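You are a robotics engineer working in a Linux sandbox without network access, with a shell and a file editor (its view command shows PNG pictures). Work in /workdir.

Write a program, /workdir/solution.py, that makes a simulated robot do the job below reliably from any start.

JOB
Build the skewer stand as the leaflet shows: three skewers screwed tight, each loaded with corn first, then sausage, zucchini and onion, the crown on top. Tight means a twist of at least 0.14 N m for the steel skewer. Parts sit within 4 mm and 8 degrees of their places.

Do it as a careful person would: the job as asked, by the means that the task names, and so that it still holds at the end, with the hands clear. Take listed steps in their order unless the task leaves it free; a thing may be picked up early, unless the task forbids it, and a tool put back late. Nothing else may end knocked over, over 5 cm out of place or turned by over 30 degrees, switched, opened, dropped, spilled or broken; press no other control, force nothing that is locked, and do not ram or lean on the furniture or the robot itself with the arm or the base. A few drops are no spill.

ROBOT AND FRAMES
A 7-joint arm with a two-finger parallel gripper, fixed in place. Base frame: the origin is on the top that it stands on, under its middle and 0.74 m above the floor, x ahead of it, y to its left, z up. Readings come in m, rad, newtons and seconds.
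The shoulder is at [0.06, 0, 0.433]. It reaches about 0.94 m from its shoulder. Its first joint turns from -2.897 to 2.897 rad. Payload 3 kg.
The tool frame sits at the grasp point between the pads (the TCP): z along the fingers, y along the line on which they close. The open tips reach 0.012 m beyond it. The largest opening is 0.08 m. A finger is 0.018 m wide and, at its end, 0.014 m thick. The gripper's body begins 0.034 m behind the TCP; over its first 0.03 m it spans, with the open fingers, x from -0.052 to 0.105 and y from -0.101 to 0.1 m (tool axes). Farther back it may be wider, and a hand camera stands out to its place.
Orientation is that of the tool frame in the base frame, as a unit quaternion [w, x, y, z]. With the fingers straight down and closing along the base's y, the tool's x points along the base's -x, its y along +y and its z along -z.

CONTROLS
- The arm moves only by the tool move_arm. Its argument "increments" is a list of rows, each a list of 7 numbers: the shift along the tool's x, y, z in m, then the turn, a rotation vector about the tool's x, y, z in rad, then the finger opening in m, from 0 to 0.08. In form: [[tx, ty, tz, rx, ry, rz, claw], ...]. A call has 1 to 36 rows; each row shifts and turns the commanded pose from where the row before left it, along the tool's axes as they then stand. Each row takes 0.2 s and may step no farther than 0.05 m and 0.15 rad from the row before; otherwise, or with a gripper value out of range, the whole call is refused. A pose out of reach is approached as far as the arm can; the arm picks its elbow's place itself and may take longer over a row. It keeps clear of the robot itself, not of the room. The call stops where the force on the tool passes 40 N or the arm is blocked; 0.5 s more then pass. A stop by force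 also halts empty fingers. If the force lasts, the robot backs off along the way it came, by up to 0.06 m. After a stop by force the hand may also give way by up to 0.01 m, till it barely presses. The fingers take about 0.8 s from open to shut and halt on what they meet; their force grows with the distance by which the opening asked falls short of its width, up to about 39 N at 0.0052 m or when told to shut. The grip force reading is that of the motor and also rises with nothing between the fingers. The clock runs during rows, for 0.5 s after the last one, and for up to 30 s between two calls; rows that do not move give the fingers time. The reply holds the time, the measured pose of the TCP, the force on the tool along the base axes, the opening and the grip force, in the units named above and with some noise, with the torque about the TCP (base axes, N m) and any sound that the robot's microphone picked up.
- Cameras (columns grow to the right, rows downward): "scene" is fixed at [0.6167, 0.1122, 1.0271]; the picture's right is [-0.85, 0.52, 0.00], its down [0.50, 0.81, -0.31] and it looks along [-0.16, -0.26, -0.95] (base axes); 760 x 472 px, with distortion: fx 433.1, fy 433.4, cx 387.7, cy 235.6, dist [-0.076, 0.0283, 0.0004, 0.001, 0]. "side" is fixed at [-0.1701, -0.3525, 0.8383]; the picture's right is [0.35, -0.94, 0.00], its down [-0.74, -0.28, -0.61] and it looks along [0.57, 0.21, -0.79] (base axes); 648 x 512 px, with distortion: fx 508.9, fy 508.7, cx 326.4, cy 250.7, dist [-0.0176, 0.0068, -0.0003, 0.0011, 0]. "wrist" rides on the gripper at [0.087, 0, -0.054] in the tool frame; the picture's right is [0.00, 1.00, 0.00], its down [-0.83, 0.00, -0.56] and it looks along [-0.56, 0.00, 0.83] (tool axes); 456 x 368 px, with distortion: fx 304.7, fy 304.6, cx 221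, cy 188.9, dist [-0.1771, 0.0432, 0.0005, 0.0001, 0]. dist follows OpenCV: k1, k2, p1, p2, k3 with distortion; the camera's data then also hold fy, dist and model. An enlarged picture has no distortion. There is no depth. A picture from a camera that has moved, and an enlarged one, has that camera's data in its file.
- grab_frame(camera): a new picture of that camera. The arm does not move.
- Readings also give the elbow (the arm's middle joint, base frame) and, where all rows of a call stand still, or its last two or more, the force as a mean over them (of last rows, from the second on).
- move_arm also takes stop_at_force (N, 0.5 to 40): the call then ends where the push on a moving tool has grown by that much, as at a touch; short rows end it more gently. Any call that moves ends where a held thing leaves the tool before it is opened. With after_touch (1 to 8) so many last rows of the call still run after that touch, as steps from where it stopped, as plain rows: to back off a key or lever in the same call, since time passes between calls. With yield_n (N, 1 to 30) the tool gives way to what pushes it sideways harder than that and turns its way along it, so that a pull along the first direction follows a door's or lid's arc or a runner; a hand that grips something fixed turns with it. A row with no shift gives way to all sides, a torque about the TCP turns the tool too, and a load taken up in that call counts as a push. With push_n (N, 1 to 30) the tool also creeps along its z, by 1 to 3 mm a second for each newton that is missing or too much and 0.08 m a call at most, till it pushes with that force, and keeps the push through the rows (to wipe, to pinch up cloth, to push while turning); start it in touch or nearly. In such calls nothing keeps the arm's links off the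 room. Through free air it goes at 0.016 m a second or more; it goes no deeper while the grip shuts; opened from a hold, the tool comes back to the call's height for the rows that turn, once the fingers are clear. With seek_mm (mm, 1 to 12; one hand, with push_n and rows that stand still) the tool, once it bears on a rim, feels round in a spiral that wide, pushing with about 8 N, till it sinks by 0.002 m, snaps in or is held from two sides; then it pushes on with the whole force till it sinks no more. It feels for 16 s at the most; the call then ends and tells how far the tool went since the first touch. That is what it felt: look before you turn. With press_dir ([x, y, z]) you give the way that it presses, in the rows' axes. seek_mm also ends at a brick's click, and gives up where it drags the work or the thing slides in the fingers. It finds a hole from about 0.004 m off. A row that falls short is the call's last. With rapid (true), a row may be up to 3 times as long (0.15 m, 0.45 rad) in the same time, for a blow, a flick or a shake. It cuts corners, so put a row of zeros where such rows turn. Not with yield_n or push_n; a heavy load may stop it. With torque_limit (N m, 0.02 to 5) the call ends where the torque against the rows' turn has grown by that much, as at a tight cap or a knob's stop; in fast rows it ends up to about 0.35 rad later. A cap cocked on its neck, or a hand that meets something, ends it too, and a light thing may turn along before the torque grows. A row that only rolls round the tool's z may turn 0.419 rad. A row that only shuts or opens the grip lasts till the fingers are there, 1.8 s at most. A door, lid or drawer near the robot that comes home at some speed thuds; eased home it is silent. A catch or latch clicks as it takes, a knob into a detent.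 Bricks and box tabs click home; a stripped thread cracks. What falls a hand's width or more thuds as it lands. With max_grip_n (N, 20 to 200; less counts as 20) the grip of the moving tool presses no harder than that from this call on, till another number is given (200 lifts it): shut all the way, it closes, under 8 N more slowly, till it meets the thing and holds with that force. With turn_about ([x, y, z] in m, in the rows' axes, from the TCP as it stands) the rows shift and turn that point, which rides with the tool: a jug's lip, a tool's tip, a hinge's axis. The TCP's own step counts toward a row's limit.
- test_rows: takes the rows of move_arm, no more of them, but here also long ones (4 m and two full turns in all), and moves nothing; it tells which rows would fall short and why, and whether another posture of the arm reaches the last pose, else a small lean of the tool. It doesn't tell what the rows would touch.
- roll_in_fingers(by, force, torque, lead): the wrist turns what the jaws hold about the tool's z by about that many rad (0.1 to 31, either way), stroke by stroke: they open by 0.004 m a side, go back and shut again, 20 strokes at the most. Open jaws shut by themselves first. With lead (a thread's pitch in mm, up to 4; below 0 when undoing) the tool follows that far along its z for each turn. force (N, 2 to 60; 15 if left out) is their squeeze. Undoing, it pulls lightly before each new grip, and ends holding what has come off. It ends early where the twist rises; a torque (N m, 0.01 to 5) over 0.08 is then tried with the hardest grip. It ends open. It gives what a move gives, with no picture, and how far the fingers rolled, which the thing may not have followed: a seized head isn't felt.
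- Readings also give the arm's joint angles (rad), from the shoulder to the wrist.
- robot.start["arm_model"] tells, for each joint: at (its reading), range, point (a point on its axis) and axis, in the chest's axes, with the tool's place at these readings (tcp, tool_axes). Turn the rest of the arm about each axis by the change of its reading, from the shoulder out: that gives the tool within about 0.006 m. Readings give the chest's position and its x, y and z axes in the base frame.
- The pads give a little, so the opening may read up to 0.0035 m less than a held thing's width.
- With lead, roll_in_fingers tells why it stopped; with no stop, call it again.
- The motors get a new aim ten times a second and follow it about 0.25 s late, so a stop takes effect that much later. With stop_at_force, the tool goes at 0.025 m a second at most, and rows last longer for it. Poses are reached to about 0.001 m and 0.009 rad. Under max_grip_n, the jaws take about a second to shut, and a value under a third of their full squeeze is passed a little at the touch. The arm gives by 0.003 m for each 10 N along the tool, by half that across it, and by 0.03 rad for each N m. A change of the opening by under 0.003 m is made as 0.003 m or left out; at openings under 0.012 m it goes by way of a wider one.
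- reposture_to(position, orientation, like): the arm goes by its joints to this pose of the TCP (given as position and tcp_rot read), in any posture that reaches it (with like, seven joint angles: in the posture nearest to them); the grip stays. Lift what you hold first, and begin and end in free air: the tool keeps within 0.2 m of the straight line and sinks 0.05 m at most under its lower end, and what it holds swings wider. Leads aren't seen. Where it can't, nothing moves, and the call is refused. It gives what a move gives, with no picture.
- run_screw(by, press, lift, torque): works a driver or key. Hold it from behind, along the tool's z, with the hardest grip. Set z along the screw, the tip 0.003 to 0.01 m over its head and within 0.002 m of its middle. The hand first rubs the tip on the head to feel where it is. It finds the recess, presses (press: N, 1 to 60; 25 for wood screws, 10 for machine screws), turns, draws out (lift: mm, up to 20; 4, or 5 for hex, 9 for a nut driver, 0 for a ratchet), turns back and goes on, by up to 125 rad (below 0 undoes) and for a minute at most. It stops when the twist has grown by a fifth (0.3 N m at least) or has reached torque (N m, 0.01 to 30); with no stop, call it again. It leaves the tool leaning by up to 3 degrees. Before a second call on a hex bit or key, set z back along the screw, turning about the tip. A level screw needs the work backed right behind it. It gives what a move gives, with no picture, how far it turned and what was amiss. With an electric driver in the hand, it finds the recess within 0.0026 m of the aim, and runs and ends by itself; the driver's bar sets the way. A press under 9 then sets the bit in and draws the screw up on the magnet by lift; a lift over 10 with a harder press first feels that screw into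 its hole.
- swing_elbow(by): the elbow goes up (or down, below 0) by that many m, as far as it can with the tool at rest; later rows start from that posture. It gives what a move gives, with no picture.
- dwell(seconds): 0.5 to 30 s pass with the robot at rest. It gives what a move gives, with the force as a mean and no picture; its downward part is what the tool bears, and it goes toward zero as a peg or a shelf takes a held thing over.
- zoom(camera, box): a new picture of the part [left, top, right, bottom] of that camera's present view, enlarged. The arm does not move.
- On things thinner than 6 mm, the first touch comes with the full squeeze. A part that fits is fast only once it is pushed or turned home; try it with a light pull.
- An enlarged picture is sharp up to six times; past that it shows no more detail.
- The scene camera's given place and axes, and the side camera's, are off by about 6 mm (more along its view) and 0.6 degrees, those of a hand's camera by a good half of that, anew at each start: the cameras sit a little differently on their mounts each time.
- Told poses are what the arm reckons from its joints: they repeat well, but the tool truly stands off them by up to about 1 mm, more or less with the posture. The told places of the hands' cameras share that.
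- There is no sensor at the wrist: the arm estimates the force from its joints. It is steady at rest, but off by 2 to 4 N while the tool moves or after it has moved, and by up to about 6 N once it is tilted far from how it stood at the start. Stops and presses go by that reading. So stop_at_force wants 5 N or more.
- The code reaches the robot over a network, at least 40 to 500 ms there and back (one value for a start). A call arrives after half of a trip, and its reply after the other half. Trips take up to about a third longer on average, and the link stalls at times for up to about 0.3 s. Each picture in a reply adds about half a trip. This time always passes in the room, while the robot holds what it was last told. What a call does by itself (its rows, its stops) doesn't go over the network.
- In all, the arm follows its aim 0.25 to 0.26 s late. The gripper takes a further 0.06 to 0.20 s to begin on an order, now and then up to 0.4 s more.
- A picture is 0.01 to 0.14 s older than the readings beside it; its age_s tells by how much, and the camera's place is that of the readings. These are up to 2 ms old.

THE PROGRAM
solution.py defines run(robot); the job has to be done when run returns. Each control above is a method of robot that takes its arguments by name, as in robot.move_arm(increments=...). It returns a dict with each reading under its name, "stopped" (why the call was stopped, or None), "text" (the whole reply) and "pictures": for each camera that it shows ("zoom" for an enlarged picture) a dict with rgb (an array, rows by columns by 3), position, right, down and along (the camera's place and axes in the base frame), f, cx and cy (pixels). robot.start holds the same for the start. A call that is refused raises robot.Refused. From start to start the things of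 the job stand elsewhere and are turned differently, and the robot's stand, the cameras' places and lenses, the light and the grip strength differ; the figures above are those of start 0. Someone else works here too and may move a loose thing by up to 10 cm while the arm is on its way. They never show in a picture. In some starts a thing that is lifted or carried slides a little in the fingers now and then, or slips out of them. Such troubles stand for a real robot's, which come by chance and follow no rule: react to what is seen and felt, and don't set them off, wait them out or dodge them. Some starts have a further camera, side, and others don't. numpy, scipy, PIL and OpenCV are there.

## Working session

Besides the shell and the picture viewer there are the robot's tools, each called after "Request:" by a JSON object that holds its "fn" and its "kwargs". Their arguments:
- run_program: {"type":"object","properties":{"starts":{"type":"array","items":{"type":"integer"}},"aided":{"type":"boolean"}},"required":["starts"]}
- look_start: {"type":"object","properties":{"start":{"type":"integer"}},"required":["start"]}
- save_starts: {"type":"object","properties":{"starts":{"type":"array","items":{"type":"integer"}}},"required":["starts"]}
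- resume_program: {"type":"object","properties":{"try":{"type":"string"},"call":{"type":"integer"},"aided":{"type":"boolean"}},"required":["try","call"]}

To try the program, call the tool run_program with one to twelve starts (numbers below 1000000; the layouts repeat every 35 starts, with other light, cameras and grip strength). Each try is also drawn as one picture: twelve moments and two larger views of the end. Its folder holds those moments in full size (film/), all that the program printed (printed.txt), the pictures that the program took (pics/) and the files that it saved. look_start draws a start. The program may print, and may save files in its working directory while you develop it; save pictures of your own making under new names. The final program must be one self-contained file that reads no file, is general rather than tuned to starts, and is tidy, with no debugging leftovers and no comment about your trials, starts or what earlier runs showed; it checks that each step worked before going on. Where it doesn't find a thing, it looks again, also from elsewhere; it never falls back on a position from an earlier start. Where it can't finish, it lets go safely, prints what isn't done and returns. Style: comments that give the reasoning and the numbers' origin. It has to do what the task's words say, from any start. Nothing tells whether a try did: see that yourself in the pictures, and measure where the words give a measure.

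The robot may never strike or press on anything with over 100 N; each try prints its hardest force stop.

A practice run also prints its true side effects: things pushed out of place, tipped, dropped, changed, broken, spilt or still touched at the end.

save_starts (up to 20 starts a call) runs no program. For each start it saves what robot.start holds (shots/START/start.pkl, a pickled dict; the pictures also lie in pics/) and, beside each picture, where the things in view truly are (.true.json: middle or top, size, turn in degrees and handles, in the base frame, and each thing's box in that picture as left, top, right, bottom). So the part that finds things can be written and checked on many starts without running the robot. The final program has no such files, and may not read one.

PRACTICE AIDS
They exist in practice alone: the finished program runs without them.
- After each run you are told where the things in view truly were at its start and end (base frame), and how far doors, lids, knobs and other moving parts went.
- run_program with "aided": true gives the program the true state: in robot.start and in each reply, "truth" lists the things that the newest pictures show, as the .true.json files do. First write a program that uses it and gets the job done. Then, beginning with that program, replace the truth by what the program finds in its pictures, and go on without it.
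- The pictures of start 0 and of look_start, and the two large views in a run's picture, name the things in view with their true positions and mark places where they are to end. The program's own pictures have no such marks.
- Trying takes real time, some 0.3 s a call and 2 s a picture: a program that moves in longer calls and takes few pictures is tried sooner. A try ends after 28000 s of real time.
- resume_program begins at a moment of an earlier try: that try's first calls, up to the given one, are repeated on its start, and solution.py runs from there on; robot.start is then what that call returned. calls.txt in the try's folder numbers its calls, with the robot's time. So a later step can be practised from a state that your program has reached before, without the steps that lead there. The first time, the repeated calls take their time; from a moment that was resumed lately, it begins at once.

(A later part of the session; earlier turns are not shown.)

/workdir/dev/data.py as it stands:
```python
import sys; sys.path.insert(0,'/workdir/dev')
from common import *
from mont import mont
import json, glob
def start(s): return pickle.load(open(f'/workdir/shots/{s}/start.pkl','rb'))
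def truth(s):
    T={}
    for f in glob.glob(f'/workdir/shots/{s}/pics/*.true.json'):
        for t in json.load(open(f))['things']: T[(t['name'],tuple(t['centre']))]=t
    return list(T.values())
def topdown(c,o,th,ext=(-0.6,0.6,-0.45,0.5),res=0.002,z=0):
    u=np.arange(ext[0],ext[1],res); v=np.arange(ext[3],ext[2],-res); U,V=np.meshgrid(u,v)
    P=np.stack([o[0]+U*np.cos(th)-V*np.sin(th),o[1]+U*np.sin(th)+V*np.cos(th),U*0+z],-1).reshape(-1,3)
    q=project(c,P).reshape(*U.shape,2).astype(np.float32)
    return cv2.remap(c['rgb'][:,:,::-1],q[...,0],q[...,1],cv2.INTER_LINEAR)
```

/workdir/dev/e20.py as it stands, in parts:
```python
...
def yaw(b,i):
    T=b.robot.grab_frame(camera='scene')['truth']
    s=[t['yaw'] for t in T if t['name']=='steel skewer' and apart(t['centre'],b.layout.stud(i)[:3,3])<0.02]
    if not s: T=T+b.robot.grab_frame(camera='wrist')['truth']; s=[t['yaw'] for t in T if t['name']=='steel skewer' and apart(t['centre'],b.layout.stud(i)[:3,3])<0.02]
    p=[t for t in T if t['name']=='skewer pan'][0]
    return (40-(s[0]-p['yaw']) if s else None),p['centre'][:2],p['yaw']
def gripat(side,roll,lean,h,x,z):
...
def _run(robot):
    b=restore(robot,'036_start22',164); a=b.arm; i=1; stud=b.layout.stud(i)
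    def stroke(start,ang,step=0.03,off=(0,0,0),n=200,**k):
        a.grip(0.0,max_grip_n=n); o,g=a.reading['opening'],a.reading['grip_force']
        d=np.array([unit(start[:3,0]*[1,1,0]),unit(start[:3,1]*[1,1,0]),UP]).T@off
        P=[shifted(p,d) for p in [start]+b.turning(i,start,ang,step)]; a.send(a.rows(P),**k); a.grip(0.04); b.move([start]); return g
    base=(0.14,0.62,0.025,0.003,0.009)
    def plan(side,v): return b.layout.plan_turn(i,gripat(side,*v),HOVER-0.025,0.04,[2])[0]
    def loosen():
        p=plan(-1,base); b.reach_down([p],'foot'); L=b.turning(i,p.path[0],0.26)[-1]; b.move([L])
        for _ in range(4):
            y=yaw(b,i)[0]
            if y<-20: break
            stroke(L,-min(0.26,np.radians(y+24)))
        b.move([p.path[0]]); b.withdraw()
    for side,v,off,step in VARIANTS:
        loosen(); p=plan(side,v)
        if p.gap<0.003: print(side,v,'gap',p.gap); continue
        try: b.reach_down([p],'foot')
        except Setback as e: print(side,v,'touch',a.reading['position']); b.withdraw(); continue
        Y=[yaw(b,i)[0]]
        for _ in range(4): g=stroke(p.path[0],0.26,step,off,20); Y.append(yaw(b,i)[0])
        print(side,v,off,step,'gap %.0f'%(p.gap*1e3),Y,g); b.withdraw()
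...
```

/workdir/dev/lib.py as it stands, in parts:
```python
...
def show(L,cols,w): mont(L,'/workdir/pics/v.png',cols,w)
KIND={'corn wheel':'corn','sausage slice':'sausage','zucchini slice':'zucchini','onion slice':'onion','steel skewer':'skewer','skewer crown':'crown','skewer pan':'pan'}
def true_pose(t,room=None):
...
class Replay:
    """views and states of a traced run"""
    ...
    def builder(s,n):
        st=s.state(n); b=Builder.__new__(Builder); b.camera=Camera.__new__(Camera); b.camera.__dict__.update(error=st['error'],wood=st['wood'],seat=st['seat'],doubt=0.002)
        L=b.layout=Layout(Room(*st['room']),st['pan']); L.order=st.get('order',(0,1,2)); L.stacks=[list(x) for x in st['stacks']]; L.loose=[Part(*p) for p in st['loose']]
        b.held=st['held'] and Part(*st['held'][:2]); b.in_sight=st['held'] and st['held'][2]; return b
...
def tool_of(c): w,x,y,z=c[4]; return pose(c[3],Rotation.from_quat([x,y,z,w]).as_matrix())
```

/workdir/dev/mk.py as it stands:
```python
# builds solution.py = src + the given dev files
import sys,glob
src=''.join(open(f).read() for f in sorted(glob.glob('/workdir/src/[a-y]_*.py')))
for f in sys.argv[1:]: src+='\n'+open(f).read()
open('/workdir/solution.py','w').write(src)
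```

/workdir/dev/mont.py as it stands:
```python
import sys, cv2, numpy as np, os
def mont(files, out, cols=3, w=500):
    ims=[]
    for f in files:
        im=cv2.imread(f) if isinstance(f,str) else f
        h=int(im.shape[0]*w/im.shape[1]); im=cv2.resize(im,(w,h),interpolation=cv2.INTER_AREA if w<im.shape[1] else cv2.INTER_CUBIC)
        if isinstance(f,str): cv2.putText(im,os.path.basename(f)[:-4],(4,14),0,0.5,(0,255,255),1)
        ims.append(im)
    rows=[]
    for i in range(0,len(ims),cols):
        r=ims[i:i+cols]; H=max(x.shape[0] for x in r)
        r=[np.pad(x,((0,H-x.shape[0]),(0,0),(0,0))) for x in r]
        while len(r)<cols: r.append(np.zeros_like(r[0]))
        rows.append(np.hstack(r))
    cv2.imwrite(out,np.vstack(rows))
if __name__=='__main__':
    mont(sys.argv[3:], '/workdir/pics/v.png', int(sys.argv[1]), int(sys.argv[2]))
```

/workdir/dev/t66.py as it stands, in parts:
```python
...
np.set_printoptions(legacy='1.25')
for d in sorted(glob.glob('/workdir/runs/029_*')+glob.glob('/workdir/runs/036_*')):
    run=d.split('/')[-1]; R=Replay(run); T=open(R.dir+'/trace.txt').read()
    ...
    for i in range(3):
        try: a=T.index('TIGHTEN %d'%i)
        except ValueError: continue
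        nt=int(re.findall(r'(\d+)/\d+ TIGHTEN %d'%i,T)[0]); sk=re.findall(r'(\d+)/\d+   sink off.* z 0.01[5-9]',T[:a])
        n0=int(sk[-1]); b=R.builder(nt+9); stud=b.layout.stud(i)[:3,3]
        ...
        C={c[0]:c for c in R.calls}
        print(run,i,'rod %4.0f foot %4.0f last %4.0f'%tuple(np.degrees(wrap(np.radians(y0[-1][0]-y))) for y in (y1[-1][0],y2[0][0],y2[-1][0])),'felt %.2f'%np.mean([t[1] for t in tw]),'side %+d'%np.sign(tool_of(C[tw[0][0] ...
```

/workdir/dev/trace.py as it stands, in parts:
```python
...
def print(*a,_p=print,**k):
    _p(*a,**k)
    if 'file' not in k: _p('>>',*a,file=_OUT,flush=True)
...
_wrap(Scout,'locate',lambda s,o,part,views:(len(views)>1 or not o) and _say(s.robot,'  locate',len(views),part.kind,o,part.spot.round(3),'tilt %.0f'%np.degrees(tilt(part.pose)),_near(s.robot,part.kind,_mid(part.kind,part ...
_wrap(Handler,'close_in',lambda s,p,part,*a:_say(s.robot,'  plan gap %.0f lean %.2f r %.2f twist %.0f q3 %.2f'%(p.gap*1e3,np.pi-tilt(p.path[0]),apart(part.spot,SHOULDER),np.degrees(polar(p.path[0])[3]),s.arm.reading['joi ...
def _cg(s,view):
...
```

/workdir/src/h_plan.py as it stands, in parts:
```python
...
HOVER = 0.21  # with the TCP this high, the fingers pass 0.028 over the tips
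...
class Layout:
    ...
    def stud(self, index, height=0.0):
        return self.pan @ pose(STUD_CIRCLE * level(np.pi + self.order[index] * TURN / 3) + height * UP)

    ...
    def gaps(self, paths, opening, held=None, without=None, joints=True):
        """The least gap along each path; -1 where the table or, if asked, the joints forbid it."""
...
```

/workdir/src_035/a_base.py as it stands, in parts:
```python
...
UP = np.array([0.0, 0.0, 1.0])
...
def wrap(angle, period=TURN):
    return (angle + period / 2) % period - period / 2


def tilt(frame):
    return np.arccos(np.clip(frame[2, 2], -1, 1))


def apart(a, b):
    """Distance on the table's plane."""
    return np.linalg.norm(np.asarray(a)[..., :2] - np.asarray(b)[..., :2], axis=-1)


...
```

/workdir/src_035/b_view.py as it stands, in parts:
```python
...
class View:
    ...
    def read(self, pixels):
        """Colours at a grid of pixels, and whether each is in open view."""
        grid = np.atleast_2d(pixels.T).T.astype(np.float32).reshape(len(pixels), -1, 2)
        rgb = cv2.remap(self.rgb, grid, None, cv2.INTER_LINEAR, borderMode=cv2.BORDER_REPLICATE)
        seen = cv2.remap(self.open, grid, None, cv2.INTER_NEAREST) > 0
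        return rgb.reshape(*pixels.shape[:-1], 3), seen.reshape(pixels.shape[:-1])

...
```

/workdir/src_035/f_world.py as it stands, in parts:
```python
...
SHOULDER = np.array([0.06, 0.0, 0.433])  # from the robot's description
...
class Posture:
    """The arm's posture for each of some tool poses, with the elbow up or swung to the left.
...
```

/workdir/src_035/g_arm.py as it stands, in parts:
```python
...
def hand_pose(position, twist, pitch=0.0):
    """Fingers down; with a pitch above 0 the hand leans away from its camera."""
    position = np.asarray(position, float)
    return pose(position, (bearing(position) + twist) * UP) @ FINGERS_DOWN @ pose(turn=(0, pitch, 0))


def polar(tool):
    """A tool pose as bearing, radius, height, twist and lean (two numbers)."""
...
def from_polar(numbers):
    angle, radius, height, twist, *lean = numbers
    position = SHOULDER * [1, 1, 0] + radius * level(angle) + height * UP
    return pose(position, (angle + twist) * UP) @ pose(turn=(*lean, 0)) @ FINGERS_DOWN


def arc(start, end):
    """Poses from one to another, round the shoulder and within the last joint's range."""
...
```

View /workdir/pics/v.png

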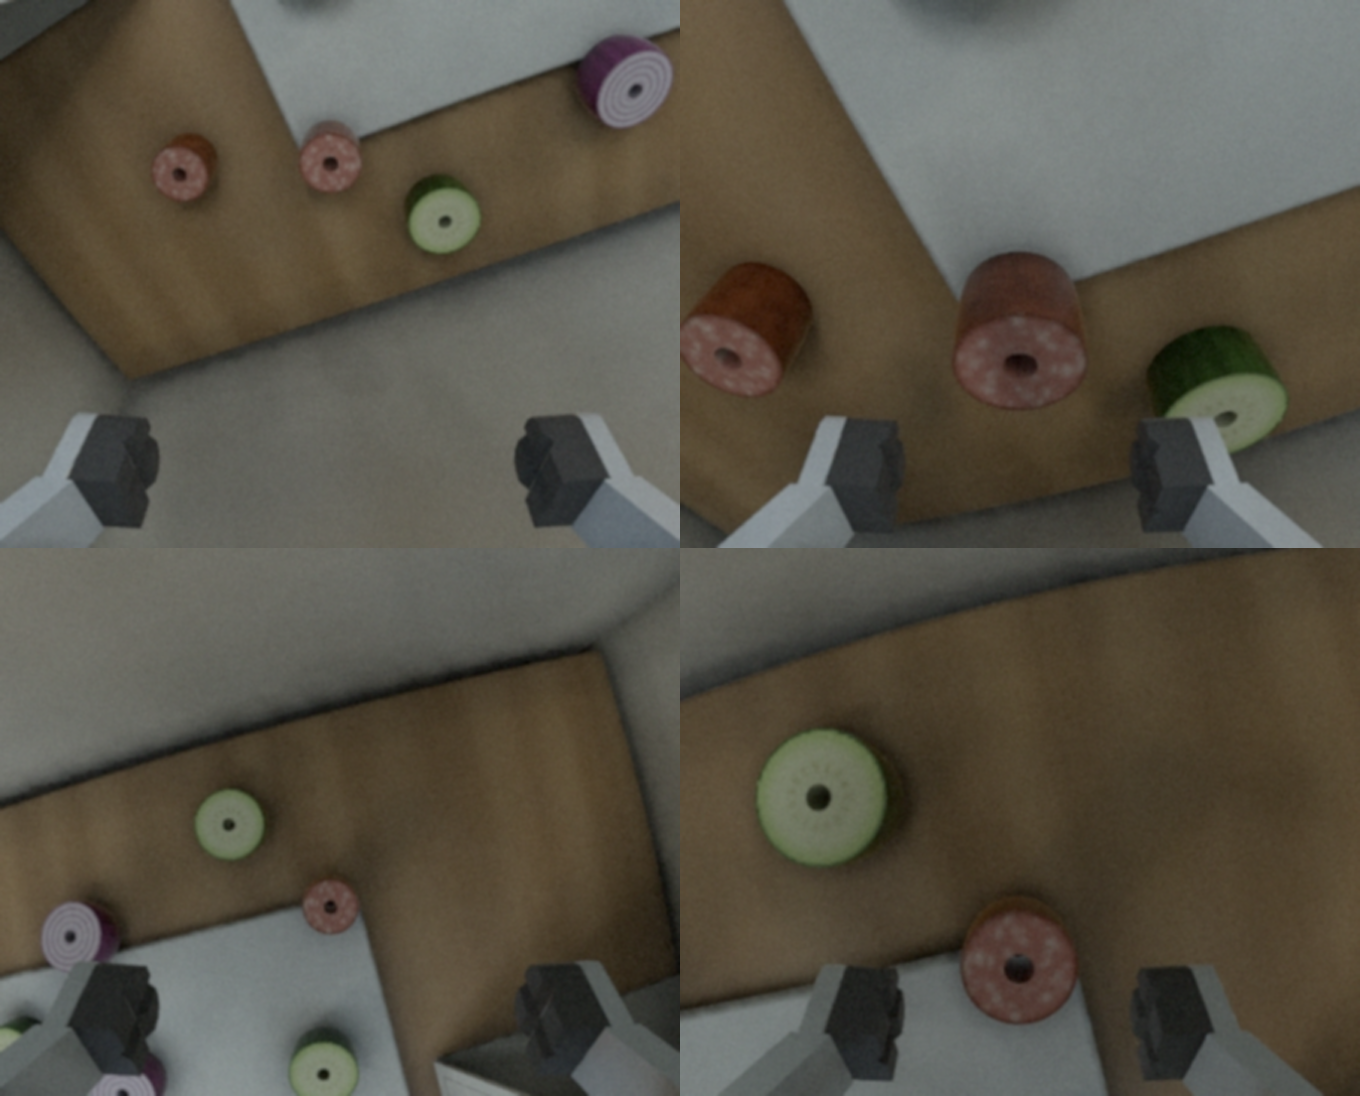

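```bash
cd /workdir/dev; cat > t69.py <<'EOF'
from lib import *
R=Replay('043_start1'); b=R.builder(398); L=b.layout
c=[c for c in R.calls if c[3]][-1]; start=tool_of(c); print(polar(start))
print('gap here',L.gaps(start[None,None],0.05,joints=False),L.gaps(start[None,None],0.05))
P=Posture(start[None]); print(P.twist,P.wrist_bend,P.span)
goal=hand_pose(L.pan[:3,3]+HOVER*UP,2.9)
a,bb=polar(start),polar(goal)
for height,(inner,outer),upright in product((0.207,0.29,0.35,0.43),((0,1),(0.36,0.6),(0.38,0.42)),(1,0)):
    vias=[from_polar([angle,np.clip(radius,inner,outer),max(z,height),twist,*np.multiply(lean,upright)]) for angle,radius,z,twist,*lean in (a,bb)]
    legs=arc(start,vias[0]),arc(*vias)+arc(vias[1],goal)
    print(height,inner,upright,[ (L.gaps(np.array(leg)[:,None],0.05,joints=leg is legs[1])*1e3).round().astype(int).tolist() for leg in legs])
EOF
OMP_NUM_THREADS=1 python3 t69.py
```

```text
[-0.7491  0.6821  0.2193  3.6244  0.      0.5957]
gap here [0.03] [-1.]
[-2.058] [0.1967] [0.5163]
0.207 0 1 [[30], [30, 30, -1000, -1000, -1000, -1000, 30, 30, 30, 30, 29, 30, 28, 28]]
0.207 0 0 [[30, 30, 27, 17, 8], [-1000, -1000, -1000, 30, 30, 30, 30, 30, 29, 28, 28]]
0.207 0.36 1 [[30, 30], [30, 30, 30, 30, 30, -1000, 30, 30, 30, 30, 30, 30, 28, 28]]
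0.207 0.36 0 [[30, 30, 30, 30, 30], [-1000, -1000, 30, 30, 30, 30, 30, 30, 28, 28]]
0.207 0.38 1 [[30, 30, 30, 30, 30, 30], [-1000, 30, 30, 30, 30, 30, 30, 30, 30, 30, 30, 28, 28, 28]]
0.207 0.38 0 [[30, 30, 30, 30, 30, 30], [-1000, -1000, 30, 30, 30, 30, 30, 29, 28, 28]]
0.29 0 1 [[30, 30], [-1000, -1000, -1000, -1000, -1000, 30, 30, 30, 30, 30, 30, 30, 30, 30, 28]]
0.29 0 0 [[30, 30, 27, 17, 8], [-1000, -1000, -1000, 30, 30, 30, 30, 30, 30, 30, 30, 28]]
0.29 0.36 1 [[30, 30, 30], [-1000, -1000, -1000, -1000, -1000, 30, 30, 30, 30, 30, 30, 30, 30, 30, 28]]
0.29 0.36 0 [[30, 30, 30, 30, 30], [-1000, -1000, 30, 30, 30, 30, 30, 30, 30, 30, 28]]
0.29 0.38 1 [[30, 30, 30, 30, 30, 30, 30], [30, 30, 30, -1000, -1000, 30, 30, 30, 30, 30, 30, 30, 30, 30, 28]]
0.29 0.38 0 [[30, 30, 30, 30, 30, 30, 30], [-1000, -1000, 30, 30, 30, 30, 30, 30, 30, 30, 28]]
0.35 0 1 [[30, 30, 30], [-1000, -1000, -1000, -1000, -1000, 30, 30, 30, 30, 30, 30, 30, 30, 30, 30, 30, 28]]
0.35 0 0 [[30, 30, 27, 17, 8], [-1000, -1000, -1000, 30, 30, 30, 30, 30, 30, 30, 30, 30, 30, 28]]
0.35 0.36 1 [[30, 30, 30, 30], [-1000, -1000, -1000, -1000, -1000, 30, 30, 30, 30, 30, 30, 30, 30, 30, 30, 30, 28]]
0.35 0.36 0 [[30, 30, 30, 30, 30], [-1000, -1000, 30, 30, 30, 30, 30, 30, 30, 30, 30, 30, 28]]
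0.35 0.38 1 [[30, 30, 30, 30, 30, 30, 30], [-1000, -1000, -1000, -1000, -1000, 30, 30, 30, 30, 30, 30, 30, 30, 30, 30, 30, 28]]
0.35 0.38 0 [[30, 30, 30, 30, 30, 30, 30], [-1000, -1000, 30, 30, 30, 30, 30, 30, 30, 30, 30, 30, 28]]
0.43 0 1 [[30, 30, 30, 30, 30], [-1000, -1000, -1000, -1000, -1000, 30, 30, 30, 30, 30, 30, 30, 30, 30, 30, 30, 30, 28]]
0.43 0 0 [[30, 30, 27, 17, 8], [-1000, -1000, -1000, 30, 30, 30, 30, 30, 30, 30, 30, 30, 30, 30, 28]]
0.43 0.36 1 [[30, 30, 30, 30, 30, 30], [-1000, -1000, -1000, -1000, -1000, 30, 30, 30, 30, 30, 30, 30, 30, 30, 30, 30, 30, 28]]
0.43 0.36 0 [[30, 30, 30, 30, 30, 30], [-1000, -1000, 30, 30, 30, 30, 30, 30, 30, 30, 30, 30, 30, 28]]
0.43 0.38 1 [[30, 30, 30, 30, 30, 30, 30, 30], [-1000, -1000, -1000, -1000, -1000, 30, 30, 30, 30, 30, 30, 30, 30, 30, 30, 30, 30, 28]]
0.43 0.38 0 [[30, 30, 30, 30, 30, 30, 30, 30], [-1000, -1000, 30, 30, 30, 30, 30, 30, 30, 30, 30, 30, 30, 28]]
```

```bash
cd /workdir; sed -n '1,/TIGHTEN 0/p' runs/043_start15/trace.txt | cut -c1-170 | head -40; cd dev; cat > t68.py <<'EOF'
from lib import *
R=Replay('043_start15')
for c in R.calls:
    if 68<=c[0]<=106: print(c[0],'%.0f'%c[1],c[2],np.round(c[3],4) if c[3] else '',np.round(c[5],2) if c[5] else '',c[6] or '',c[8] or '',(c[9] or '')[:40],[(t['centre'],t['yaw']) for t in c[10] or [] if t['name']=='skewer pan'])
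EOF
OMP_NUM_THREADS=1 python3 t68.py; sed -n '92,97p' ../runs/043_start15/calls.txt | cut -c1-300
```

```text
32/40   elbow -0.21 -> -0.10 q3 -0.70 [-0.2  0.1  0. ]
57/84 surveyed; seat [-4.2 -0.5 -3.3] pan [ 0.3573 -0.1013] true-est [ 0.1 -0.9  0. ] tilt 0 {'skewer': [1.0, 1.0, 1.0], 'corn': [1.0, 1.0, 1.0], 'sausage': [1.0, 1.0, 1.
57/84 SCREW_ON 0
62/91   locate 2 skewer True [ 0.389 -0.238  0.   ] tilt 0 true-est [-0.1 -1.   0. ] tilt 0
62/91   plan gap 30 lean 0.30 r 0.41 twist -9 q3 -0.62
64/95 GRIP 36.5
69/100   held o 0.0056 ref-est [-0.1  0.3 -0. ] now-ref [ 0.3 -0.   0.1] 0.0 deg s0.90 true-est [ 0.5  0.  -0.1] tilt 0
73/106   ! stopped in row 14: touch z 0.153 F [-0.4, -2.0, -0.5]
73/106   sink off [-0.1 -0.2] -> [-0.6 -0.2] z 0.0171
94/220   ! stopped in row 10: the held thing left the tool z 0.1525 F [1.4, 1.6, -2.0]
>> Try 1 to screw on skewer 1 failed: stopped in row 10: the held thing left the tool; the commanded pose is now the measured one
104/233   follow_pan [-13.5   5.8] -3.01 deg true-est [ 0.2 -1.1  0. ] tilt 0
104/233 SCREW_ON 0
108/240   reach rod gap 30 side +0 [(54.0, ([0.336, -0.088], -138.0))]
120/333   skewer [(0.092, -88.0, 0)]
120/333 TIGHTEN 0
68 100 move_arm [ 0.3168 -0.1125  0.1699] [ 0.23  0.01 -0.62  2.9  -0.29  0.51 -0.25] [2.1, 2.9, -1.3] 0.0056  [([0.349, -0.094, 0.013], -134.0)]
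69 100 grab_frame      [([0.349, -0.094, 0.013], -134.0)]
70 101 move_arm [ 0.3161 -0.1124  0.1691] [ 0.23  0.01 -0.61  2.9  -0.28  0.51 -0.25] [2.4, 2.8, -1.5] 0.0056  [([0.349, -0.094, 0.013], -134.0)]
71 102 move_arm [ 0.317  -0.1132  0.1675] [ 0.23  0.02 -0.61  2.9  -0.28  0.5  -0.26] [2.3, 1.6, -1.0] 0.0056  [([0.349, -0.094, 0.013], -134.0)]
72 103 move_arm [ 0.3168 -0.113   0.1662] [ 0.23  0.03 -0.61  2.9  -0.27  0.5  -0.26] [2.1, 1.4, -0.9] 0.0056  [([0.349, -0.094, 0.013], -134.0)]
73 106 move_arm [ 0.3163 -0.113   0.153 ] [ 0.23  0.1  -0.59  2.9  -0.21  0.44 -0.3 ] [-0.4, -2.0, -0.5] 0.0056 stopped in row 14: the force on the tool [([0.349, -0.094, 0.013], -134.0)]
74 112 move_arm [ 0.3172 -0.1127  0.153 ] [ 0.2   0.1  -0.56  2.89 -0.2   0.44 -0.3 ] [0.0, 1.2, 0.9] 0.0196  [([0.349, -0.094, 0.013], -134.0)]
75 117 move_arm [ 0.3176 -0.1124  0.153 ] [ 0.17  0.1  -0.52  2.89 -0.21  0.44 -0.3 ] [2.2, 0.1, -0.7] 0.0196  [([0.349, -0.094, 0.013], -134.0)]
76 123 move_arm [ 0.318  -0.1128  0.1527] [ 0.14  0.1  -0.5   2.89 -0.23  0.44 -0.29] [1.0, 0.3, -1.8] 0.0196  [([0.349, -0.094, 0.013], -135.0)]
77 128 move_arm [ 0.3176 -0.1128  0.1531] [ 0.19  0.1  -0.55  2.9  -0.23  0.44 -0.28] [1.1, 0.0, -1.4] 0.0196  [([0.349, -0.094, 0.013], -135.0)]
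78 134 move_arm [ 0.3176 -0.1126  0.1532] [ 0.16  0.09 -0.52  2.9  -0.23  0.44 -0.28] [1.1, 1.4, -1.4] 0.0196  [([0.349, -0.094, 0.013], -135.0)]
79 140 move_arm [ 0.3176 -0.1124  0.153 ] [ 0.21  0.1  -0.56  2.9  -0.21  0.44 -0.3 ] [0.8, 2.0, -0.9] 0.0196  [([0.349, -0.094, 0.013], -135.0)]
80 145 move_arm [ 0.3174 -0.1129  0.1533] [ 0.17  0.09 -0.53  2.89 -0.22  0.44 -0.29] [0.6, -0.1, -1.3] 0.0196  [([0.349, -0.094, 0.013], -135.0)]
81 151 move_arm [ 0.318  -0.1129  0.1528] [ 0.14  0.1  -0.5   2.89 -0.23  0.44 -0.28] [0.8, 0.2, -0.4] 0.0196  [([0.349, -0.094, 0.013], -135.0)]
82 156 move_arm [ 0.3179 -0.113   0.1529] [ 0.2   0.1  -0.55  2.89 -0.21  0.44 -0.3 ] [1.4, -0.6, -0.5] 0.0196  [([0.349, -0.094, 0.013], -135.0)]
83 162 move_arm [ 0.3176 -0.1133  0.1533] [ 0.16  0.09 -0.53  2.9  -0.23  0.44 -0.28] [0.8, 0.6, -1.8] 0.0196  [([0.349, -0.094, 0.013], -135.0)]
84 167 move_arm [ 0.3175 -0.1125  0.1528] [ 0.14  0.09 -0.5   2.9  -0.24  0.44 -0.28] [1.3, 0.8, 0.1] 0.0196  [([0.349, -0.094, 0.013], -134.0)]
85 173 move_arm [ 0.3184 -0.113   0.1528] [ 0.19  0.1  -0.55  2.89 -0.22  0.44 -0.29] [1.5, 0.5, -1.3] 0.0196  [([0.349, -0.094, 0.013], -134.0)]
86 178 move_arm [ 0.318  -0.1132  0.1532] [ 0.15  0.1  -0.52  2.89 -0.22  0.45 -0.29] [1.5, 0.8, -2.6] 0.0196  [([0.348, -0.094, 0.013], -135.0)]
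87 184 move_arm [ 0.318  -0.1131  0.1529] [ 0.21  0.1  -0.57  2.89 -0.21  0.44 -0.3 ] [2.1, 1.2, 0.8] 0.0196  [([0.348, -0.094, 0.013], -134.0)]
88 189 move_arm [ 0.3181 -0.113   0.1527] [ 0.18  0.1  -0.54  2.89 -0.22  0.44 -0.29] [0.0, 1.0, -0.6] 0.0196  [([0.348, -0.094, 0.013], -134.0)]
89 195 move_arm [ 0.3186 -0.1134  0.1529] [ 0.14  0.1  -0.5   2.89 -0.21  0.44 -0.3 ] [1.3, 1.6, -0.8] 0.0196  [([0.348, -0.094, 0.013], -135.0)]
90 200 move_arm [ 0.3181 -0.113   0.1526] [ 0.21  0.1  -0.57  2.9  -0.2   0.44 -0.31] [0.2, 0.4, -0.2] 0.0196  [([0.348, -0.094, 0.013], -135.0)]
91 206 move_arm [ 0.3182 -0.1137  0.1529] [ 0.18  0.1  -0.54  2.89 -0.22  0.44 -0.3 ] [1.4, 0.0, -0.3] 0.0204  [([0.347, -0.093, 0.013], -135.0)]
92 212 move_arm [ 0.3188 -0.1135  0.1525] [ 0.15  0.1  -0.51  2.89 -0.22  0.44 -0.29] [2.1, 0.1, 0.0] 0.0196  [([0.345, -0.092, 0.013], -136.0)]
93 217 move_arm [ 0.3187 -0.1125  0.1531] [ 0.23  0.1  -0.58  2.89 -0.2   0.44 -0.3 ] [0.9, 1.8, -2.0] 0.0196  [([0.342, -0.089, 0.013], -137.0)]
94 220 move_arm [ 0.318  -0.1128  0.1525] [ 0.13  0.1  -0.52  2.88  0.45  0.48  0.08] [1.4, 1.6, -2.0]  stopped in row 10: the held thing left t [([0.336, -0.088, 0.013], -138.0)]
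95 221 move_arm [ 0.3179 -0.1127  0.1524] [ 0.13  0.1  -0.52  2.88  0.45  0.48  0.08] [1.3, 1.5, -1.8] 0.012  [([0.336, -0.088, 0.013], -138.0)]
96 223 move_arm [ 0.3156 -0.1134  0.2103] [ 0.12 -0.18 -0.54  2.92 -0.39  0.69 -0.2 ] [2.7, -0.2, -0.5] 0.012  [([0.336, -0.088, 0.013], -138.0)]
97 225 move_arm [ 0.3728 -0.1066  0.2099] [ 0.17 -0.13 -0.56  2.94 -0.22  0.33 -0.15] [0.0, 0.9, -0.4] 0.012  [([0.336, -0.088, 0.013], -138.0)]
98 227 move_arm [ 0.3727 -0.1065  0.2099] [ 0.16 -0.13 -0.56  2.94 -0.24  0.32 -0.14] [-0.3, 1.4, 0.4] 0.012  [([0.336, -0.088, 0.013], -138.0)]
99 227 grab_frame      [([0.336, -0.088, 0.013], -138.0)]
100 228 move_arm [ 0.3727 -0.1066  0.2098] [ 0.17 -0.13 -0.56  2.94 -0.22  0.32 -0.14] [-0.2, 0.6, 0.0] 0.012  [([0.336, -0.088, 0.013], -138.0)]
101 231 move_arm [ 0.3714 -0.1067  0.2103] [ 0.32 -0.16 -0.74  2.94 -0.33  0.33 -1.38] [1.5, 1.8, -0.6] 0.012  [([0.336, -0.088, 0.013], -138.0)]
102 232 move_arm [ 0.3731 -0.1067  0.2106] [ 0.33 -0.15 -0.74  2.93 -0.32  0.34 -1.38] [2.2, 1.3, -1.6] 0.012  [([0.336, -0.088, 0.013], -138.0)]
103 232 grab_frame      [([0.336, -0.088, 0.013], -138.0)]
104 233 move_arm [ 0.3722 -0.1064  0.2096] [ 0.32 -0.15 -0.74  2.94 -0.32  0.34 -1.38] [2.3, 1.8, -0.5] 0.012  [([0.336, -0.088, 0.013], -138.0)]
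105 233 test_rows      [([0.336, -0.088, 0.013], -138.0)]
106 237 move_arm [ 0.3024 -0.104   0.2097] [ 0.17 -0.1  -0.38  2.86 -0.59  0.91 -0.31] [3.1, -0.6, 0.3] 0.02  [([0.336, -0.088, 0.013], -138.0)]
92 211.6 s move_arm
93 217.0 s move_arm
94 219.9 s move_arm
95 220.9 s move_arm
96 223.2 s move_arm
97 225.4 s move_arm
```

```bash
cd /workdir/dev; cat > t70.py <<'EOF'
from lib import *
import re
np.set_printoptions(legacy='1.25')
for d in sorted(glob.glob('/workdir/runs/043_*')+glob.glob('/workdir/runs/036_*')):
    run=d.split('/')[-1]; R=Replay(run); T=open(R.dir+'/trace.txt').read()
    for i in range(3):
        try: a=T.index('TIGHTEN %d'%i)
        except ValueError: continue
        nt=int(re.findall(r'(\d+)/\d+ TIGHTEN %d'%i,T)[0]); sk=re.findall(r'(\d+)/\d+   sink off.* z 0.01[5-9]',T[:a])
        n0=int(sk[-1]); b=R.builder(n0); stud=b.layout.stud(i)[:3,3]
        out=[]; P=[]
        for c in R.calls:
            if n0<=c[0]<nt and c[10]:
                s=[t for t in c[10] if t['name']=='steel skewer' and apart(t['centre'],stud)<0.02]; p=[t for t in c[10] if t['name']=='skewer pan']
                if s and p: out.append((c[0],s[0]['yaw']-p[0]['yaw']))
                if p: P.append(p[0]['centre'][:2])
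        steps=[int((a[1]-b[1]+10)%360-10) for a,b in zip(out,out[1:])]
        C={c[0]:c for c in R.calls}
        print(run,i,'lean %.2f'%(np.pi-tilt(tool_of(C[n0]))),'r %.2f'%apart(stud,SHOULDER),'n',nt-n0-1,'pan %.0f'%(apart(P[0],P[-1])*1e3),steps[:30],sum(steps))
EOF
OMP_NUM_THREADS=1 python3 t70.py
```

```text
036_start16 0 lean 0.30 r 0.40 n 18 pan 0 [149, 0, 150, 0, 149, 0, 149, 0, 150, 0, 148, 0, 150, 0, 15, 0, 0, 0] 1060
036_start16 1 lean 0.15 r 0.47 n 12 pan 0 [] 0
036_start16 2 lean 0.00 r 0.44 n 6 pan 0 [236, 239, 237, 237, 109, 1] 1059
036_start17 0 lean 0.45 r 0.38 n 18 pan 0 [] 0
036_start17 1 lean 0.15 r 0.45 n 12 pan 1 [232, 0, 238, 0, 235, 0, 239, 0, 113, 0, 0, 0] 1057
036_start17 2 lean 0.00 r 0.43 n 6 pan 0 [240, 237, 239, 238, 103, 1] 1058
036_start18 0 lean 0.00 r 0.35 n 6 pan 0 [] 0
036_start18 1 lean 0.00 r 0.42 n 6 pan 0 [239, 230, 238, 234, 117, 0] 1058
036_start18 2 lean 0.00 r 0.39 n 6 pan 0 [237, 233, 236, 236, 116, 0] 1058
036_start20 0 lean 0.00 r 0.33 n 6 pan 0 [] 0
036_start20 1 lean 0.00 r 0.40 n 6 pan 1 [237, 239, 239, 238, 125, 0] 1078
036_start20 2 lean 0.14 r 0.38 n 14 pan 0 [211, 0, 209, 0, 210, 0, 209, 0, 209, 0, 14, 0, 0, 0] 1062
036_start21 0 lean 0.00 r 0.38 n 6 pan 0 [238, 233, 237, 235, 114, 1] 1058
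036_start21 1 lean 0.00 r 0.45 n 6 pan 0 [] 0
036_start21 2 lean 0.01 r 0.42 n 6 pan 1 [232, 238, 233, 239, 131, 0] 1073
036_start22 0 lean 0.15 r 0.35 n 16 pan 0 [] 0
036_start22 1 lean 0.15 r 0.42 n 11 pan 0 [120, 119, 118, 120, 120, 118, 119, 120, 102, 2, 0] 1058
036_start23 0 lean 0.45 r 0.36 n 18 pan 2 [] 0
036_start23 1 lean 0.14 r 0.43 n 12 pan 1 [239, 0, 237, 0, 240, 0, 238, 0, 105, 0, 1, 0] 1060
036_start23 2 lean 0.01 r 0.41 n 6 pan 0 [237, 240, 237, 239, 107, 2] 1062
036_start25 0 lean 0.45 r 0.34 n 11 pan 0 [] 0
036_start25 1 lean 0.15 r 0.40 n 11 pan 0 [120, 119, 120, 120, 119, 119, 120, 120, 106, 1, 0] 1064
036_start25 2 lean 0.00 r 0.40 n 6 pan 0 [240, 241, 239, 240, 105, 0] 1065
043_start1 0 lean 0.00 r 0.37 n 6 pan 0 [239, 240, 237, 240, 122, 0] 1078
043_start1 1 lean 0.01 r 0.44 n 6 pan 0 [239, 239, 239, 239, 107, 0] 1063
043_start1 2 lean 0.01 r 0.40 n 6 pan 0 [] 0
043_start15 0 lean 0.30 r 0.28 n 46 pan 15 [60, 60, 59, 59, 61, 60, 59, 60, 60, 60, 61, 60, 59, 61, 60, 59, 60, 43, 1, 0, -1, 0, 0, 0, 0, 0, 0, 0, 0, 0] 1065
043_start15 1 lean 0.00 r 0.34 n 6 pan 0 [239, 240, 237, 240, 105, 0] 1061
043_start15 2 lean 0.30 r 0.30 n 11 pan 1 [] 0
043_start22 0 lean 0.15 r 0.35 n 16 pan 0 [] 0
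043_start22 1 lean 0.15 r 0.42 n 12 pan 2 [238, 0, 237, 0, 236, 0, 238, 0, 109, 0, 0, 0] 1058
043_start22 2 lean 0.00 r 0.40 n 6 pan 0 [238, 237, 239, 237, 106, 1] 1058
043_start27 0 lean 0.13 r 0.39 n 16 pan 1 [] 0
043_start27 1 lean 0.00 r 0.46 n 6 pan 0 [239, 236, 239, 237, 108, 1] 1060
043_start27 2 lean 0.01 r 0.44 n 6 pan 0 [240, 238, 238, 240, 103, 0] 1059
043_start28 0 lean 0.01 r 0.33 n 6 pan 1 [233, 238, 233, 238, 114, 1] 1057
043_start28 1 lean 0.00 r 0.40 n 6 pan 0 [] 0
043_start28 2 lean 0.01 r 0.36 n 6 pan 0 [236, 234, 233, 237, 134, 1] 1075
043_start30 0 lean 0.15 r 0.42 n 16 pan 0 [180, 0, 180, 0, 180, 0, 180, 0, 180, 0, 161, 0, 1, 0, 0, 0] 1062
043_start30 1 lean 0.30 r 0.49 n 12 pan 1 [] 0
043_start30 2 lean 0.00 r 0.46 n 6 pan 0 [240, 237, 240, 238, 106, 1] 1062
043_start31 0 lean 0.00 r 0.38 n 6 pan 0 [239, 239, 238, 240, 119, 0] 1075
043_start31 1 lean 0.01 r 0.45 n 6 pan 0 [] 0
043_start31 2 lean 0.00 r 0.43 n 6 pan 0 [235, 240, 238, 239, 106, 0] 1058
043_start32 0 lean 0.00 r 0.35 n 6 pan 0 [239, 240, 238, 240, 105, 0] 1062
043_start32 1 lean 0.00 r 0.42 n 6 pan 0 [239, 239, 239, 239, 105, 0] 1061
043_start32 2 lean 0.00 r 0.39 n 6 pan 0 [] 0
```

```bash
cd /workdir; grep -n "TIGHTEN 2" -A8 runs/043_start27/trace.txt | cut -c1-150 | head -14; wc -l runs/043_start27/calls.txt; cd dev; python3 - <<'EOF'
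from lib import *
R=Replay('043_start27'); print(len(R.calls),R.calls[-1][0])
import re
T=open(R.dir+'/trace.txt').read(); n=int(re.findall(r'(\d+)/\d+ TIGHTEN 2',T)[0])
for c in R.calls:
    if n<=c[0]<n+22: print(c[0],c[1],c[2],np.round(c[3],4) if c[3] else '',np.round(c[5],2) if c[5] else '',c[6] or '',c[7] or '',c[8] or '')
EOF
```

```text
73:308/773 TIGHTEN 2
74-316/785   follow_pan [0.1 0.5] 0.31 deg true-est [ 0.1 -0.4  0. ] tilt 0
75-319/791   elbow 0.22 -> 0.10 q3 -0.38 [-0.2  0.2 -0.4]
76-321/799   reach foot gap 13 side +1 [(200.0, ([0.479, -0.03], -131.0))]
77-325/807   twist 0.11 0.0277
78-326/807     yaw (187.0, ([0.479, -0.03], -131.0)) F [ 0. -0.  0.]
79-330/815   twist 0.14 0.0281
80-331/815     yaw (184.0, ([0.479, -0.03], -131.0)) F [-5. -1.  4.]
81-335/823   twist 0.18 0.0281
768 runs/043_start27/calls.txt
768 768
308 772.7 move_arm [0.4945 0.004  0.2093] [ 0.42  0.13 -0.38  2.61  0.12  0.42 -3.  ] [-0.2, 0.4, 1.5] [-0.09, 0.01, -0.19] 0.0198
309 774.7 move_arm [ 0.4884 -0.0382  0.2102] [ 0.36  0.12 -0.42  2.63  0.13  0.41 -3.  ] [0.5, 1.4, 1.5] [-0.3, 0.25, 0.08] 0.0198
310 776.3 move_arm [ 0.4879 -0.0378  0.2101] [ 0.36  0.12 -0.43  2.64  0.12  0.4  -2.98] [1.1, -0.9, 0.8] [-0.07, 0.28, 0.06] 0.0198
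311 776.3 grab_frame     
312 778.1 move_arm [ 0.4879 -0.0378  0.21  ] [ 0.36  0.12 -0.43  2.63  0.12  0.41 -2.98] [0.2, 0.2, 1.5] [-0.23, 0.22, 0.14] 0.0198
313 781.9 move_arm [ 0.4871 -0.0379  0.2097] [ 0.46  0.12 -0.52  2.64  0.17  0.4  -1.73] [0.3, 0.4, 0.9] [-0.16, 0.18, 0.17] 0.0198
314 783.4 move_arm [ 0.4871 -0.0379  0.2108] [ 0.46  0.12 -0.52  2.64  0.16  0.4  -1.72] [0.0, 0.8, 1.3] [-0.32, 0.14, 0.13] 0.0198
315 783.4 grab_frame     
316 785.2 move_arm [ 0.4875 -0.0371  0.2097] [ 0.55  0.13 -0.6   2.63  0.18  0.41 -1.72] [-0.2, 0.9, 1.4] [-0.35, 0.09, 0.22] 0.0198
317 785.2 test_rows     
318 789.2 move_arm [0.498  0.0066 0.2185] [ 0.92  0.32 -0.72  2.39 -0.46  0.89 -0.89] [0.3, -0.2, 0.6] [-0.22, -0.18, 0.05] 0.0396
319 790.9 swing_elbow [0.4978 0.0068 0.2181] [ 0.58  0.26 -0.38  2.38 -0.59  0.94 -0.8 ] [-0.6, -0.5, 0.2] [-0.03, -0.31, 0.12] 0.0396
320 799.4 move_arm [0.4974 0.0073 0.0334] [ 0.52  0.79 -0.31  2.21 -0.59  0.62 -0.65] [-0.3, 0.2, 1.5] [-0.08, -0.15, 0.36] 0.0396
321 799.4 grab_frame     
322 801.4 move_arm [0.4972 0.0073 0.0336] [ 0.52  0.78 -0.32  2.21 -0.59  0.62 -0.64] [-1.0, 0.2, 1.8] [-0.11, -0.3, 0.33] 0.0277
323 804.3 move_arm [0.4979 0.0068 0.0333] [ 0.43  0.8  -0.26  2.14 -0.41  0.74 -0.61] [-0.2, -0.3, -0.2] [-0.36, -0.31, 0.51] 0.0277
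324 805.6 move_arm [0.4983 0.0065 0.0332] [ 0.43  0.8  -0.25  2.13 -0.4   0.76 -0.62] [-0.5, 0.1, -0.4] [-0.36, -0.16, 0.46] 0.0396
325 806.9 move_arm [0.4976 0.0076 0.0331] [ 0.51  0.78 -0.31  2.21 -0.59  0.62 -0.64] [-0.4, 1.0, 0.6] [-0.05, -0.24, 0.06] 0.0396
326 806.9 grab_frame     
327 809.1 move_arm [0.4972 0.0073 0.0342] [ 0.51  0.78 -0.31  2.21 -0.59  0.62 -0.64] [-0.3, 1.6, 0.4] [-0.13, -0.34, 0.11] 0.0281
328 811.9 move_arm [0.4976 0.0059 0.0338] [ 0.45  0.8  -0.27  2.14 -0.4   0.74 -0.62] [-3.8, -0.5, 3.4] [-0.36, -0.26, 0.2] 0.0277
329 813.6 move_arm [0.4976 0.0058 0.0338] [ 0.46  0.8  -0.27  2.14 -0.4   0.73 -0.61] [0.9, 0.6, -0.3] [-0.21, 0.01, 0.01] 0.0396
```

```bash
cd /workdir; python3 - <<'EOF'
s=open('dev/e20.py').read()
s=s.replace("'036_start22',164); a=b.arm; i=1","'043_start27',317); a=b.arm; i=2").replace("(40-(s[0]-p['yaw']) if s else None)","(wrap(178.-(s[0]-p['yaw']),360) if s else None)")
s=s[:s.index('B=(0.14')]+'''B=(0.14,0.75,0.025,-0.002,0.009); Z=(0,0,0)
VARIANTS=[(1,B,Z,0.03),(1,B,(0,0.001,0),0.03),(1,B,(0,0.002,0),0.03),(1,B,(0,-0.001,0),0.03),(1,B,(0,0,-0.001),0.03),(1,B,(0,0,0.001),0.03),(1,B,(0.001,0,0),0.03),(1,B,(-0.001,0,0),0.03),(1,B,Z,0.07),(1,B,Z,0.015),
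(1,(0.14,0.75,0.024,-0.002,0.009),Z,0.03),(1,(0.14,0.75,0.025,-0.002,0.0105),Z,0.03),(1,(0.11,0.75,0.025,-0.002,0.009),Z,0.03),(1,B,Z,0.03)]
'''
open('dev/e21.py','w').write(s)
EOF
python3 dev/mk.py dev/trace.py dev/aid.py dev/e21.py; python3 -c "import solution"
```

```text
(no output)
```

Request:
{"fn": "resume_program", "kwargs": {"try": "043_start27", "call": 317, "aided": true}}

```text
start 27: the program ran to its end; ended at 1835 s after 539 calls; force stops 0; side effects: none; picture: runs/044_start27/film.png
truly, at the start (base frame, m): skewer pan middle [0.48, -0.031, 0.013], turned -131.0 degrees; corn wheel middle [0.798, -0.009, 0.014], turned 79.0 degrees; sausage slice middle [0.669, 0.048, 0.022], turned 132.0 degrees; zucchini slice middle [0.39, 0.248, 0.011], turned 34.0 degrees; onion slice middle [0.57, 0.089, 0.021], turned 49.0 degrees; corn wheel middle [0.417, 0.336, 0.014], turned 56.0 degrees; sausage slice middle [0.745, 0.29, 0.013], turned -102.0 degrees; zucchini slice middle [0.634, 0.266, 0.02], turned -19.0 degrees; onion slice middle [0.829, 0.126, 0.017], turned 97.0 degrees; corn wheel middle [0.288, 0.021, 0.014], turned -37.0 degrees; sausage slice middle [0.655, 0.388, 0.013], turned -137.0 degrees; zucchini slice middle [0.542, 0.391, 0.011], turned 12.0 degrees; onion slice middle [0.811, 0.227, 0.012], turned 34.0 degrees; skewer crown middle [0.29, -0.174, 0.017], turned -165.0 degrees; steel skewer middle [0.424, -0.183, 0.078], turned -114.0 degrees; steel skewer middle [0.397, -0.235, 0.078], turned -105.0 degrees
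truly, at the end (base frame, m): skewer pan middle [0.479, -0.029, 0.013], turned -132.0 degrees; corn wheel middle [0.798, -0.009, 0.014], turned 79.0 degrees; sausage slice middle [0.669, 0.048, 0.022], turned 132.0 degrees; zucchini slice middle [0.39, 0.248, 0.011], turned 34.0 degrees; onion slice middle [0.57, 0.089, 0.021], turned 49.0 degrees; corn wheel middle [0.417, 0.336, 0.014], turned 56.0 degrees; sausage slice middle [0.745, 0.29, 0.013], turned -102.0 degrees; zucchini slice middle [0.634, 0.266, 0.02], turned -19.0 degrees; onion slice middle [0.829, 0.126, 0.017], turned 97.0 degrees; corn wheel middle [0.288, 0.021, 0.014], turned -37.0 degrees; sausage slice middle [0.655, 0.388, 0.013], turned -137.0 degrees; zucchini slice middle [0.542, 0.391, 0.011], turned 12.0 degrees; onion slice middle [0.811, 0.227, 0.012], turned 34.0 degrees; skewer crown middle [0.29, -0.174, 0.017], turned -165.0 degrees; steel skewer middle [0.519, -0.065, 0.092], turned -36.0 degrees; steel skewer middle [0.496, 0.004, 0.092], turned 61.0 degrees
1 (0.14, 0.75, 0.025, -0.002, 0.009) (0, 0, 0) 0.03 gap 13 [-22.0, -15.0, -15.0, -14.0, -15.0] 17.7
1 (0.14, 0.75, 0.025, -0.002, 0.009) (0, 0.001, 0) 0.03 gap 13 [-21.0, -17.0, -15.0, -15.0, -15.0] 17.7
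1 (0.14, 0.75, 0.025, -0.002, 0.009) (0, 0.002, 0) 0.03 gap 13 [-23.0, -17.0, -15.0, -15.0, -15.0] 18.3
1 (0.14, 0.75, 0.025, -0.002, 0.009) (0, -0.001, 0) 0.03 gap 13 [-22.0, -14.0, -14.0, -15.0, -15.0] 18.0
1 (0.14, 0.75, 0.025, -0.002, 0.009) (0, 0, -0.001) 0.03 gap 13 [-21.0, -17.0, -16.0, -15.0, -15.0] 18.2
1 (0.14, 0.75, 0.025, -0.002, 0.009) (0, 0, 0.001) 0.03 gap 13 [-21.0, -17.0, -16.0, -15.0, -15.0] 17.7
1 (0.14, 0.75, 0.025, -0.002, 0.009) (0.001, 0, 0) 0.03 gap 13 [-23.0, -16.0, -16.0, -16.0, -15.0] 17.9
1 (0.14, 0.75, 0.025, -0.002, 0.009) (-0.001, 0, 0) 0.03 gap 13 [-21.0, -18.0, -17.0, -16.0, -16.0] 17.9
1 (0.14, 0.75, 0.025, -0.002, 0.009) (0, 0, 0) 0.07 gap 13 [-24.0, -15.0, -15.0, -14.0, -14.0] 18.2
1 (0.14, 0.75, 0.025, -0.002, 0.009) (0, 0, 0) 0.015 gap 13 [-22.0, -17.0, -16.0, -16.0, -16.0] 17.5
1 (0.14, 0.75, 0.024, -0.002, 0.009) (0, 0, 0) 0.03 gap 12 [-23.0, -16.0, -15.0, -15.0, -15.0] 18.0
1 (0.14, 0.75, 0.025, -0.002, 0.0105) (0, 0, 0) 0.03 gap 14 [-21.0, -12.0, -12.0, -12.0, -12.0] 17.6
1 (0.11, 0.75, 0.025, -0.002, 0.009) (0, 0, 0) 0.03 gap 14 [-21.0, -14.0, -13.0, -13.0, -13.0] 17.7
1 (0.14, 0.75, 0.025, -0.002, 0.009) (0, 0, 0) 0.03 gap 13 [-22.0, -15.0, -15.0, -15.0, -15.0] 18.7
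```

```bash
cd /workdir; python3 - <<'EOF'
s=open('dev/e21.py').read()
s=s[:s.index('VARIANTS=[')]+'''VARIANTS=[(1,v,Z,0.03) for v in (
(0.14,0.75,0.025,-0.002,0.012),(0.14,0.75,0.025,-0.002,0.0135),(0.14,0.75,0.025,-0.002,0.015),
(0.11,0.75,0.025,-0.002,0.0105),(0.11,0.75,0.025,-0.002,0.012),(0.11,0.75,0.025,-0.002,0.0135),
(0.14,0.75,0.023,-0.002,0.012),(0.14,0.75,0.023,-0.002,0.0135),(0.14,0.75,0.025,-0.005,0.012),(0.14,0.75,0.025,0.002,0.012),
(0.14,0.62,0.025,-0.002,0.012),(0.18,0.75,0.025,-0.002,0.012))]
'''
open('dev/e21.py','w').write(s)
EOF
python3 dev/mk.py dev/trace.py dev/aid.py dev/e21.py; python3 -c "import solution"
```

```text
(no output)
```

Request:
{"fn": "resume_program", "kwargs": {"try": "043_start27", "call": 317, "aided": true}}

```text
start 27: the program ran to its end; ended at 1660 s after 445 calls; force stops 0; side effects: none; picture: runs/045_start27/film.png
truly, at the start (base frame, m): skewer pan middle [0.48, -0.031, 0.013], turned -131.0 degrees; corn wheel middle [0.798, -0.009, 0.014], turned 79.0 degrees; sausage slice middle [0.669, 0.048, 0.022], turned 132.0 degrees; zucchini slice middle [0.39, 0.248, 0.011], turned 34.0 degrees; onion slice middle [0.57, 0.089, 0.021], turned 49.0 degrees; corn wheel middle [0.417, 0.336, 0.014], turned 56.0 degrees; sausage slice middle [0.745, 0.29, 0.013], turned -102.0 degrees; zucchini slice middle [0.634, 0.266, 0.02], turned -19.0 degrees; onion slice middle [0.829, 0.126, 0.017], turned 97.0 degrees; corn wheel middle [0.288, 0.021, 0.014], turned -37.0 degrees; sausage slice middle [0.655, 0.388, 0.013], turned -137.0 degrees; zucchini slice middle [0.542, 0.391, 0.011], turned 12.0 degrees; onion slice middle [0.811, 0.227, 0.012], turned 34.0 degrees; skewer crown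 middle [0.29, -0.174, 0.017], turned -165.0 degrees; steel skewer middle [0.424, -0.183, 0.078], turned -114.0 degrees; steel skewer middle [0.397, -0.235, 0.078], turned -105.0 degrees
truly, at the end (base frame, m): skewer pan middle [0.479, -0.03, 0.013], turned -132.0 degrees; corn wheel middle [0.798, -0.009, 0.014], turned 79.0 degrees; sausage slice middle [0.669, 0.048, 0.022], turned 132.0 degrees; zucchini slice middle [0.39, 0.248, 0.011], turned 34.0 degrees; corn wheel middle [0.417, 0.336, 0.014], turned 56.0 degrees; sausage slice middle [0.745, 0.29, 0.013], turned -102.0 degrees; zucchini slice middle [0.634, 0.266, 0.02], turned -19.0 degrees; onion slice middle [0.829, 0.126, 0.017], turned 97.0 degrees; corn wheel middle [0.288, 0.021, 0.014], turned -37.0 degrees; sausage slice middle [0.655, 0.388, 0.013], turned -137.0 degrees; zucchini slice middle [0.542, 0.391, 0.011], turned 12.0 degrees; onion slice middle [0.811, 0.227, 0.012], turned 34.0 degrees; skewer crown middle [0.29, -0.174, 0.017], turned -165.0 degrees; steel skewer middle [0.519, -0.065, 0.092], turned -36.0 degrees; steel skewer middle [0.496, 0.004, 0.092], turned 64.0 degrees; steel skewer middle [0.448, -0.051, 0.092], turned -18.0 degrees
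1 (0.14, 0.75, 0.025, -0.002, 0.012) (0, 0, 0) 0.03 gap 14 [-22.0, -16.0, -16.0, -17.0, -17.0] 17.9
1 (0.14, 0.75, 0.025, -0.002, 0.0135) (0, 0, 0) 0.03 gap 15 [-23.0, -19.0, -18.0, -18.0, -18.0] 17.8
1 (0.14, 0.75, 0.025, -0.002, 0.015) (0, 0, 0) 0.03 gap 16 [-24.0, -19.0, -19.0, -19.0, -18.0] 18.2
1 (0.11, 0.75, 0.025, -0.002, 0.0105) (0, 0, 0) 0.03 gap 15 [-24.0, -12.0, -12.0, -12.0, -12.0] 18.3
1 (0.11, 0.75, 0.025, -0.002, 0.012) (0, 0, 0) 0.03 gap 16 [-22.0, -13.0, -12.0, -12.0, -12.0] 18.5
1 (0.11, 0.75, 0.025, -0.002, 0.0135) (0, 0, 0) 0.03 gap 16 [-22.0, -16.0, -13.0, -13.0, -13.0] 18.2
1 (0.14, 0.75, 0.023, -0.002, 0.012) (0, 0, 0) 0.03 gap 13 [-22.0, -12.0, -12.0, -12.0, -12.0] 18.2
1 (0.14, 0.75, 0.023, -0.002, 0.0135) (0, 0, 0) 0.03 gap 14 [-23.0, -15.0, -12.0, -12.0, -12.0] 18.3
1 (0.14, 0.75, 0.025, -0.005, 0.012) (0, 0, 0) 0.03 gap 17 [-23.0, -17.0, -17.0, -17.0, -17.0] 17.9
1 (0.14, 0.75, 0.025, 0.002, 0.012) (0, 0, 0) 0.03 gap 12 [-23.0, -13.0, -13.0, -12.0, -12.0] 17.8
1 (0.14, 0.62, 0.025, -0.002, 0.012) (0, 0, 0) 0.03 gap 14 [-22.0, -19.0, -18.0, -18.0, -16.0] 17.6
1 (0.18, 0.75, 0.025, -0.002, 0.012) (0, 0, 0) 0.03 gap 13 [-21.0, -18.0, -18.0, -18.0, -18.0] 18.1
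```

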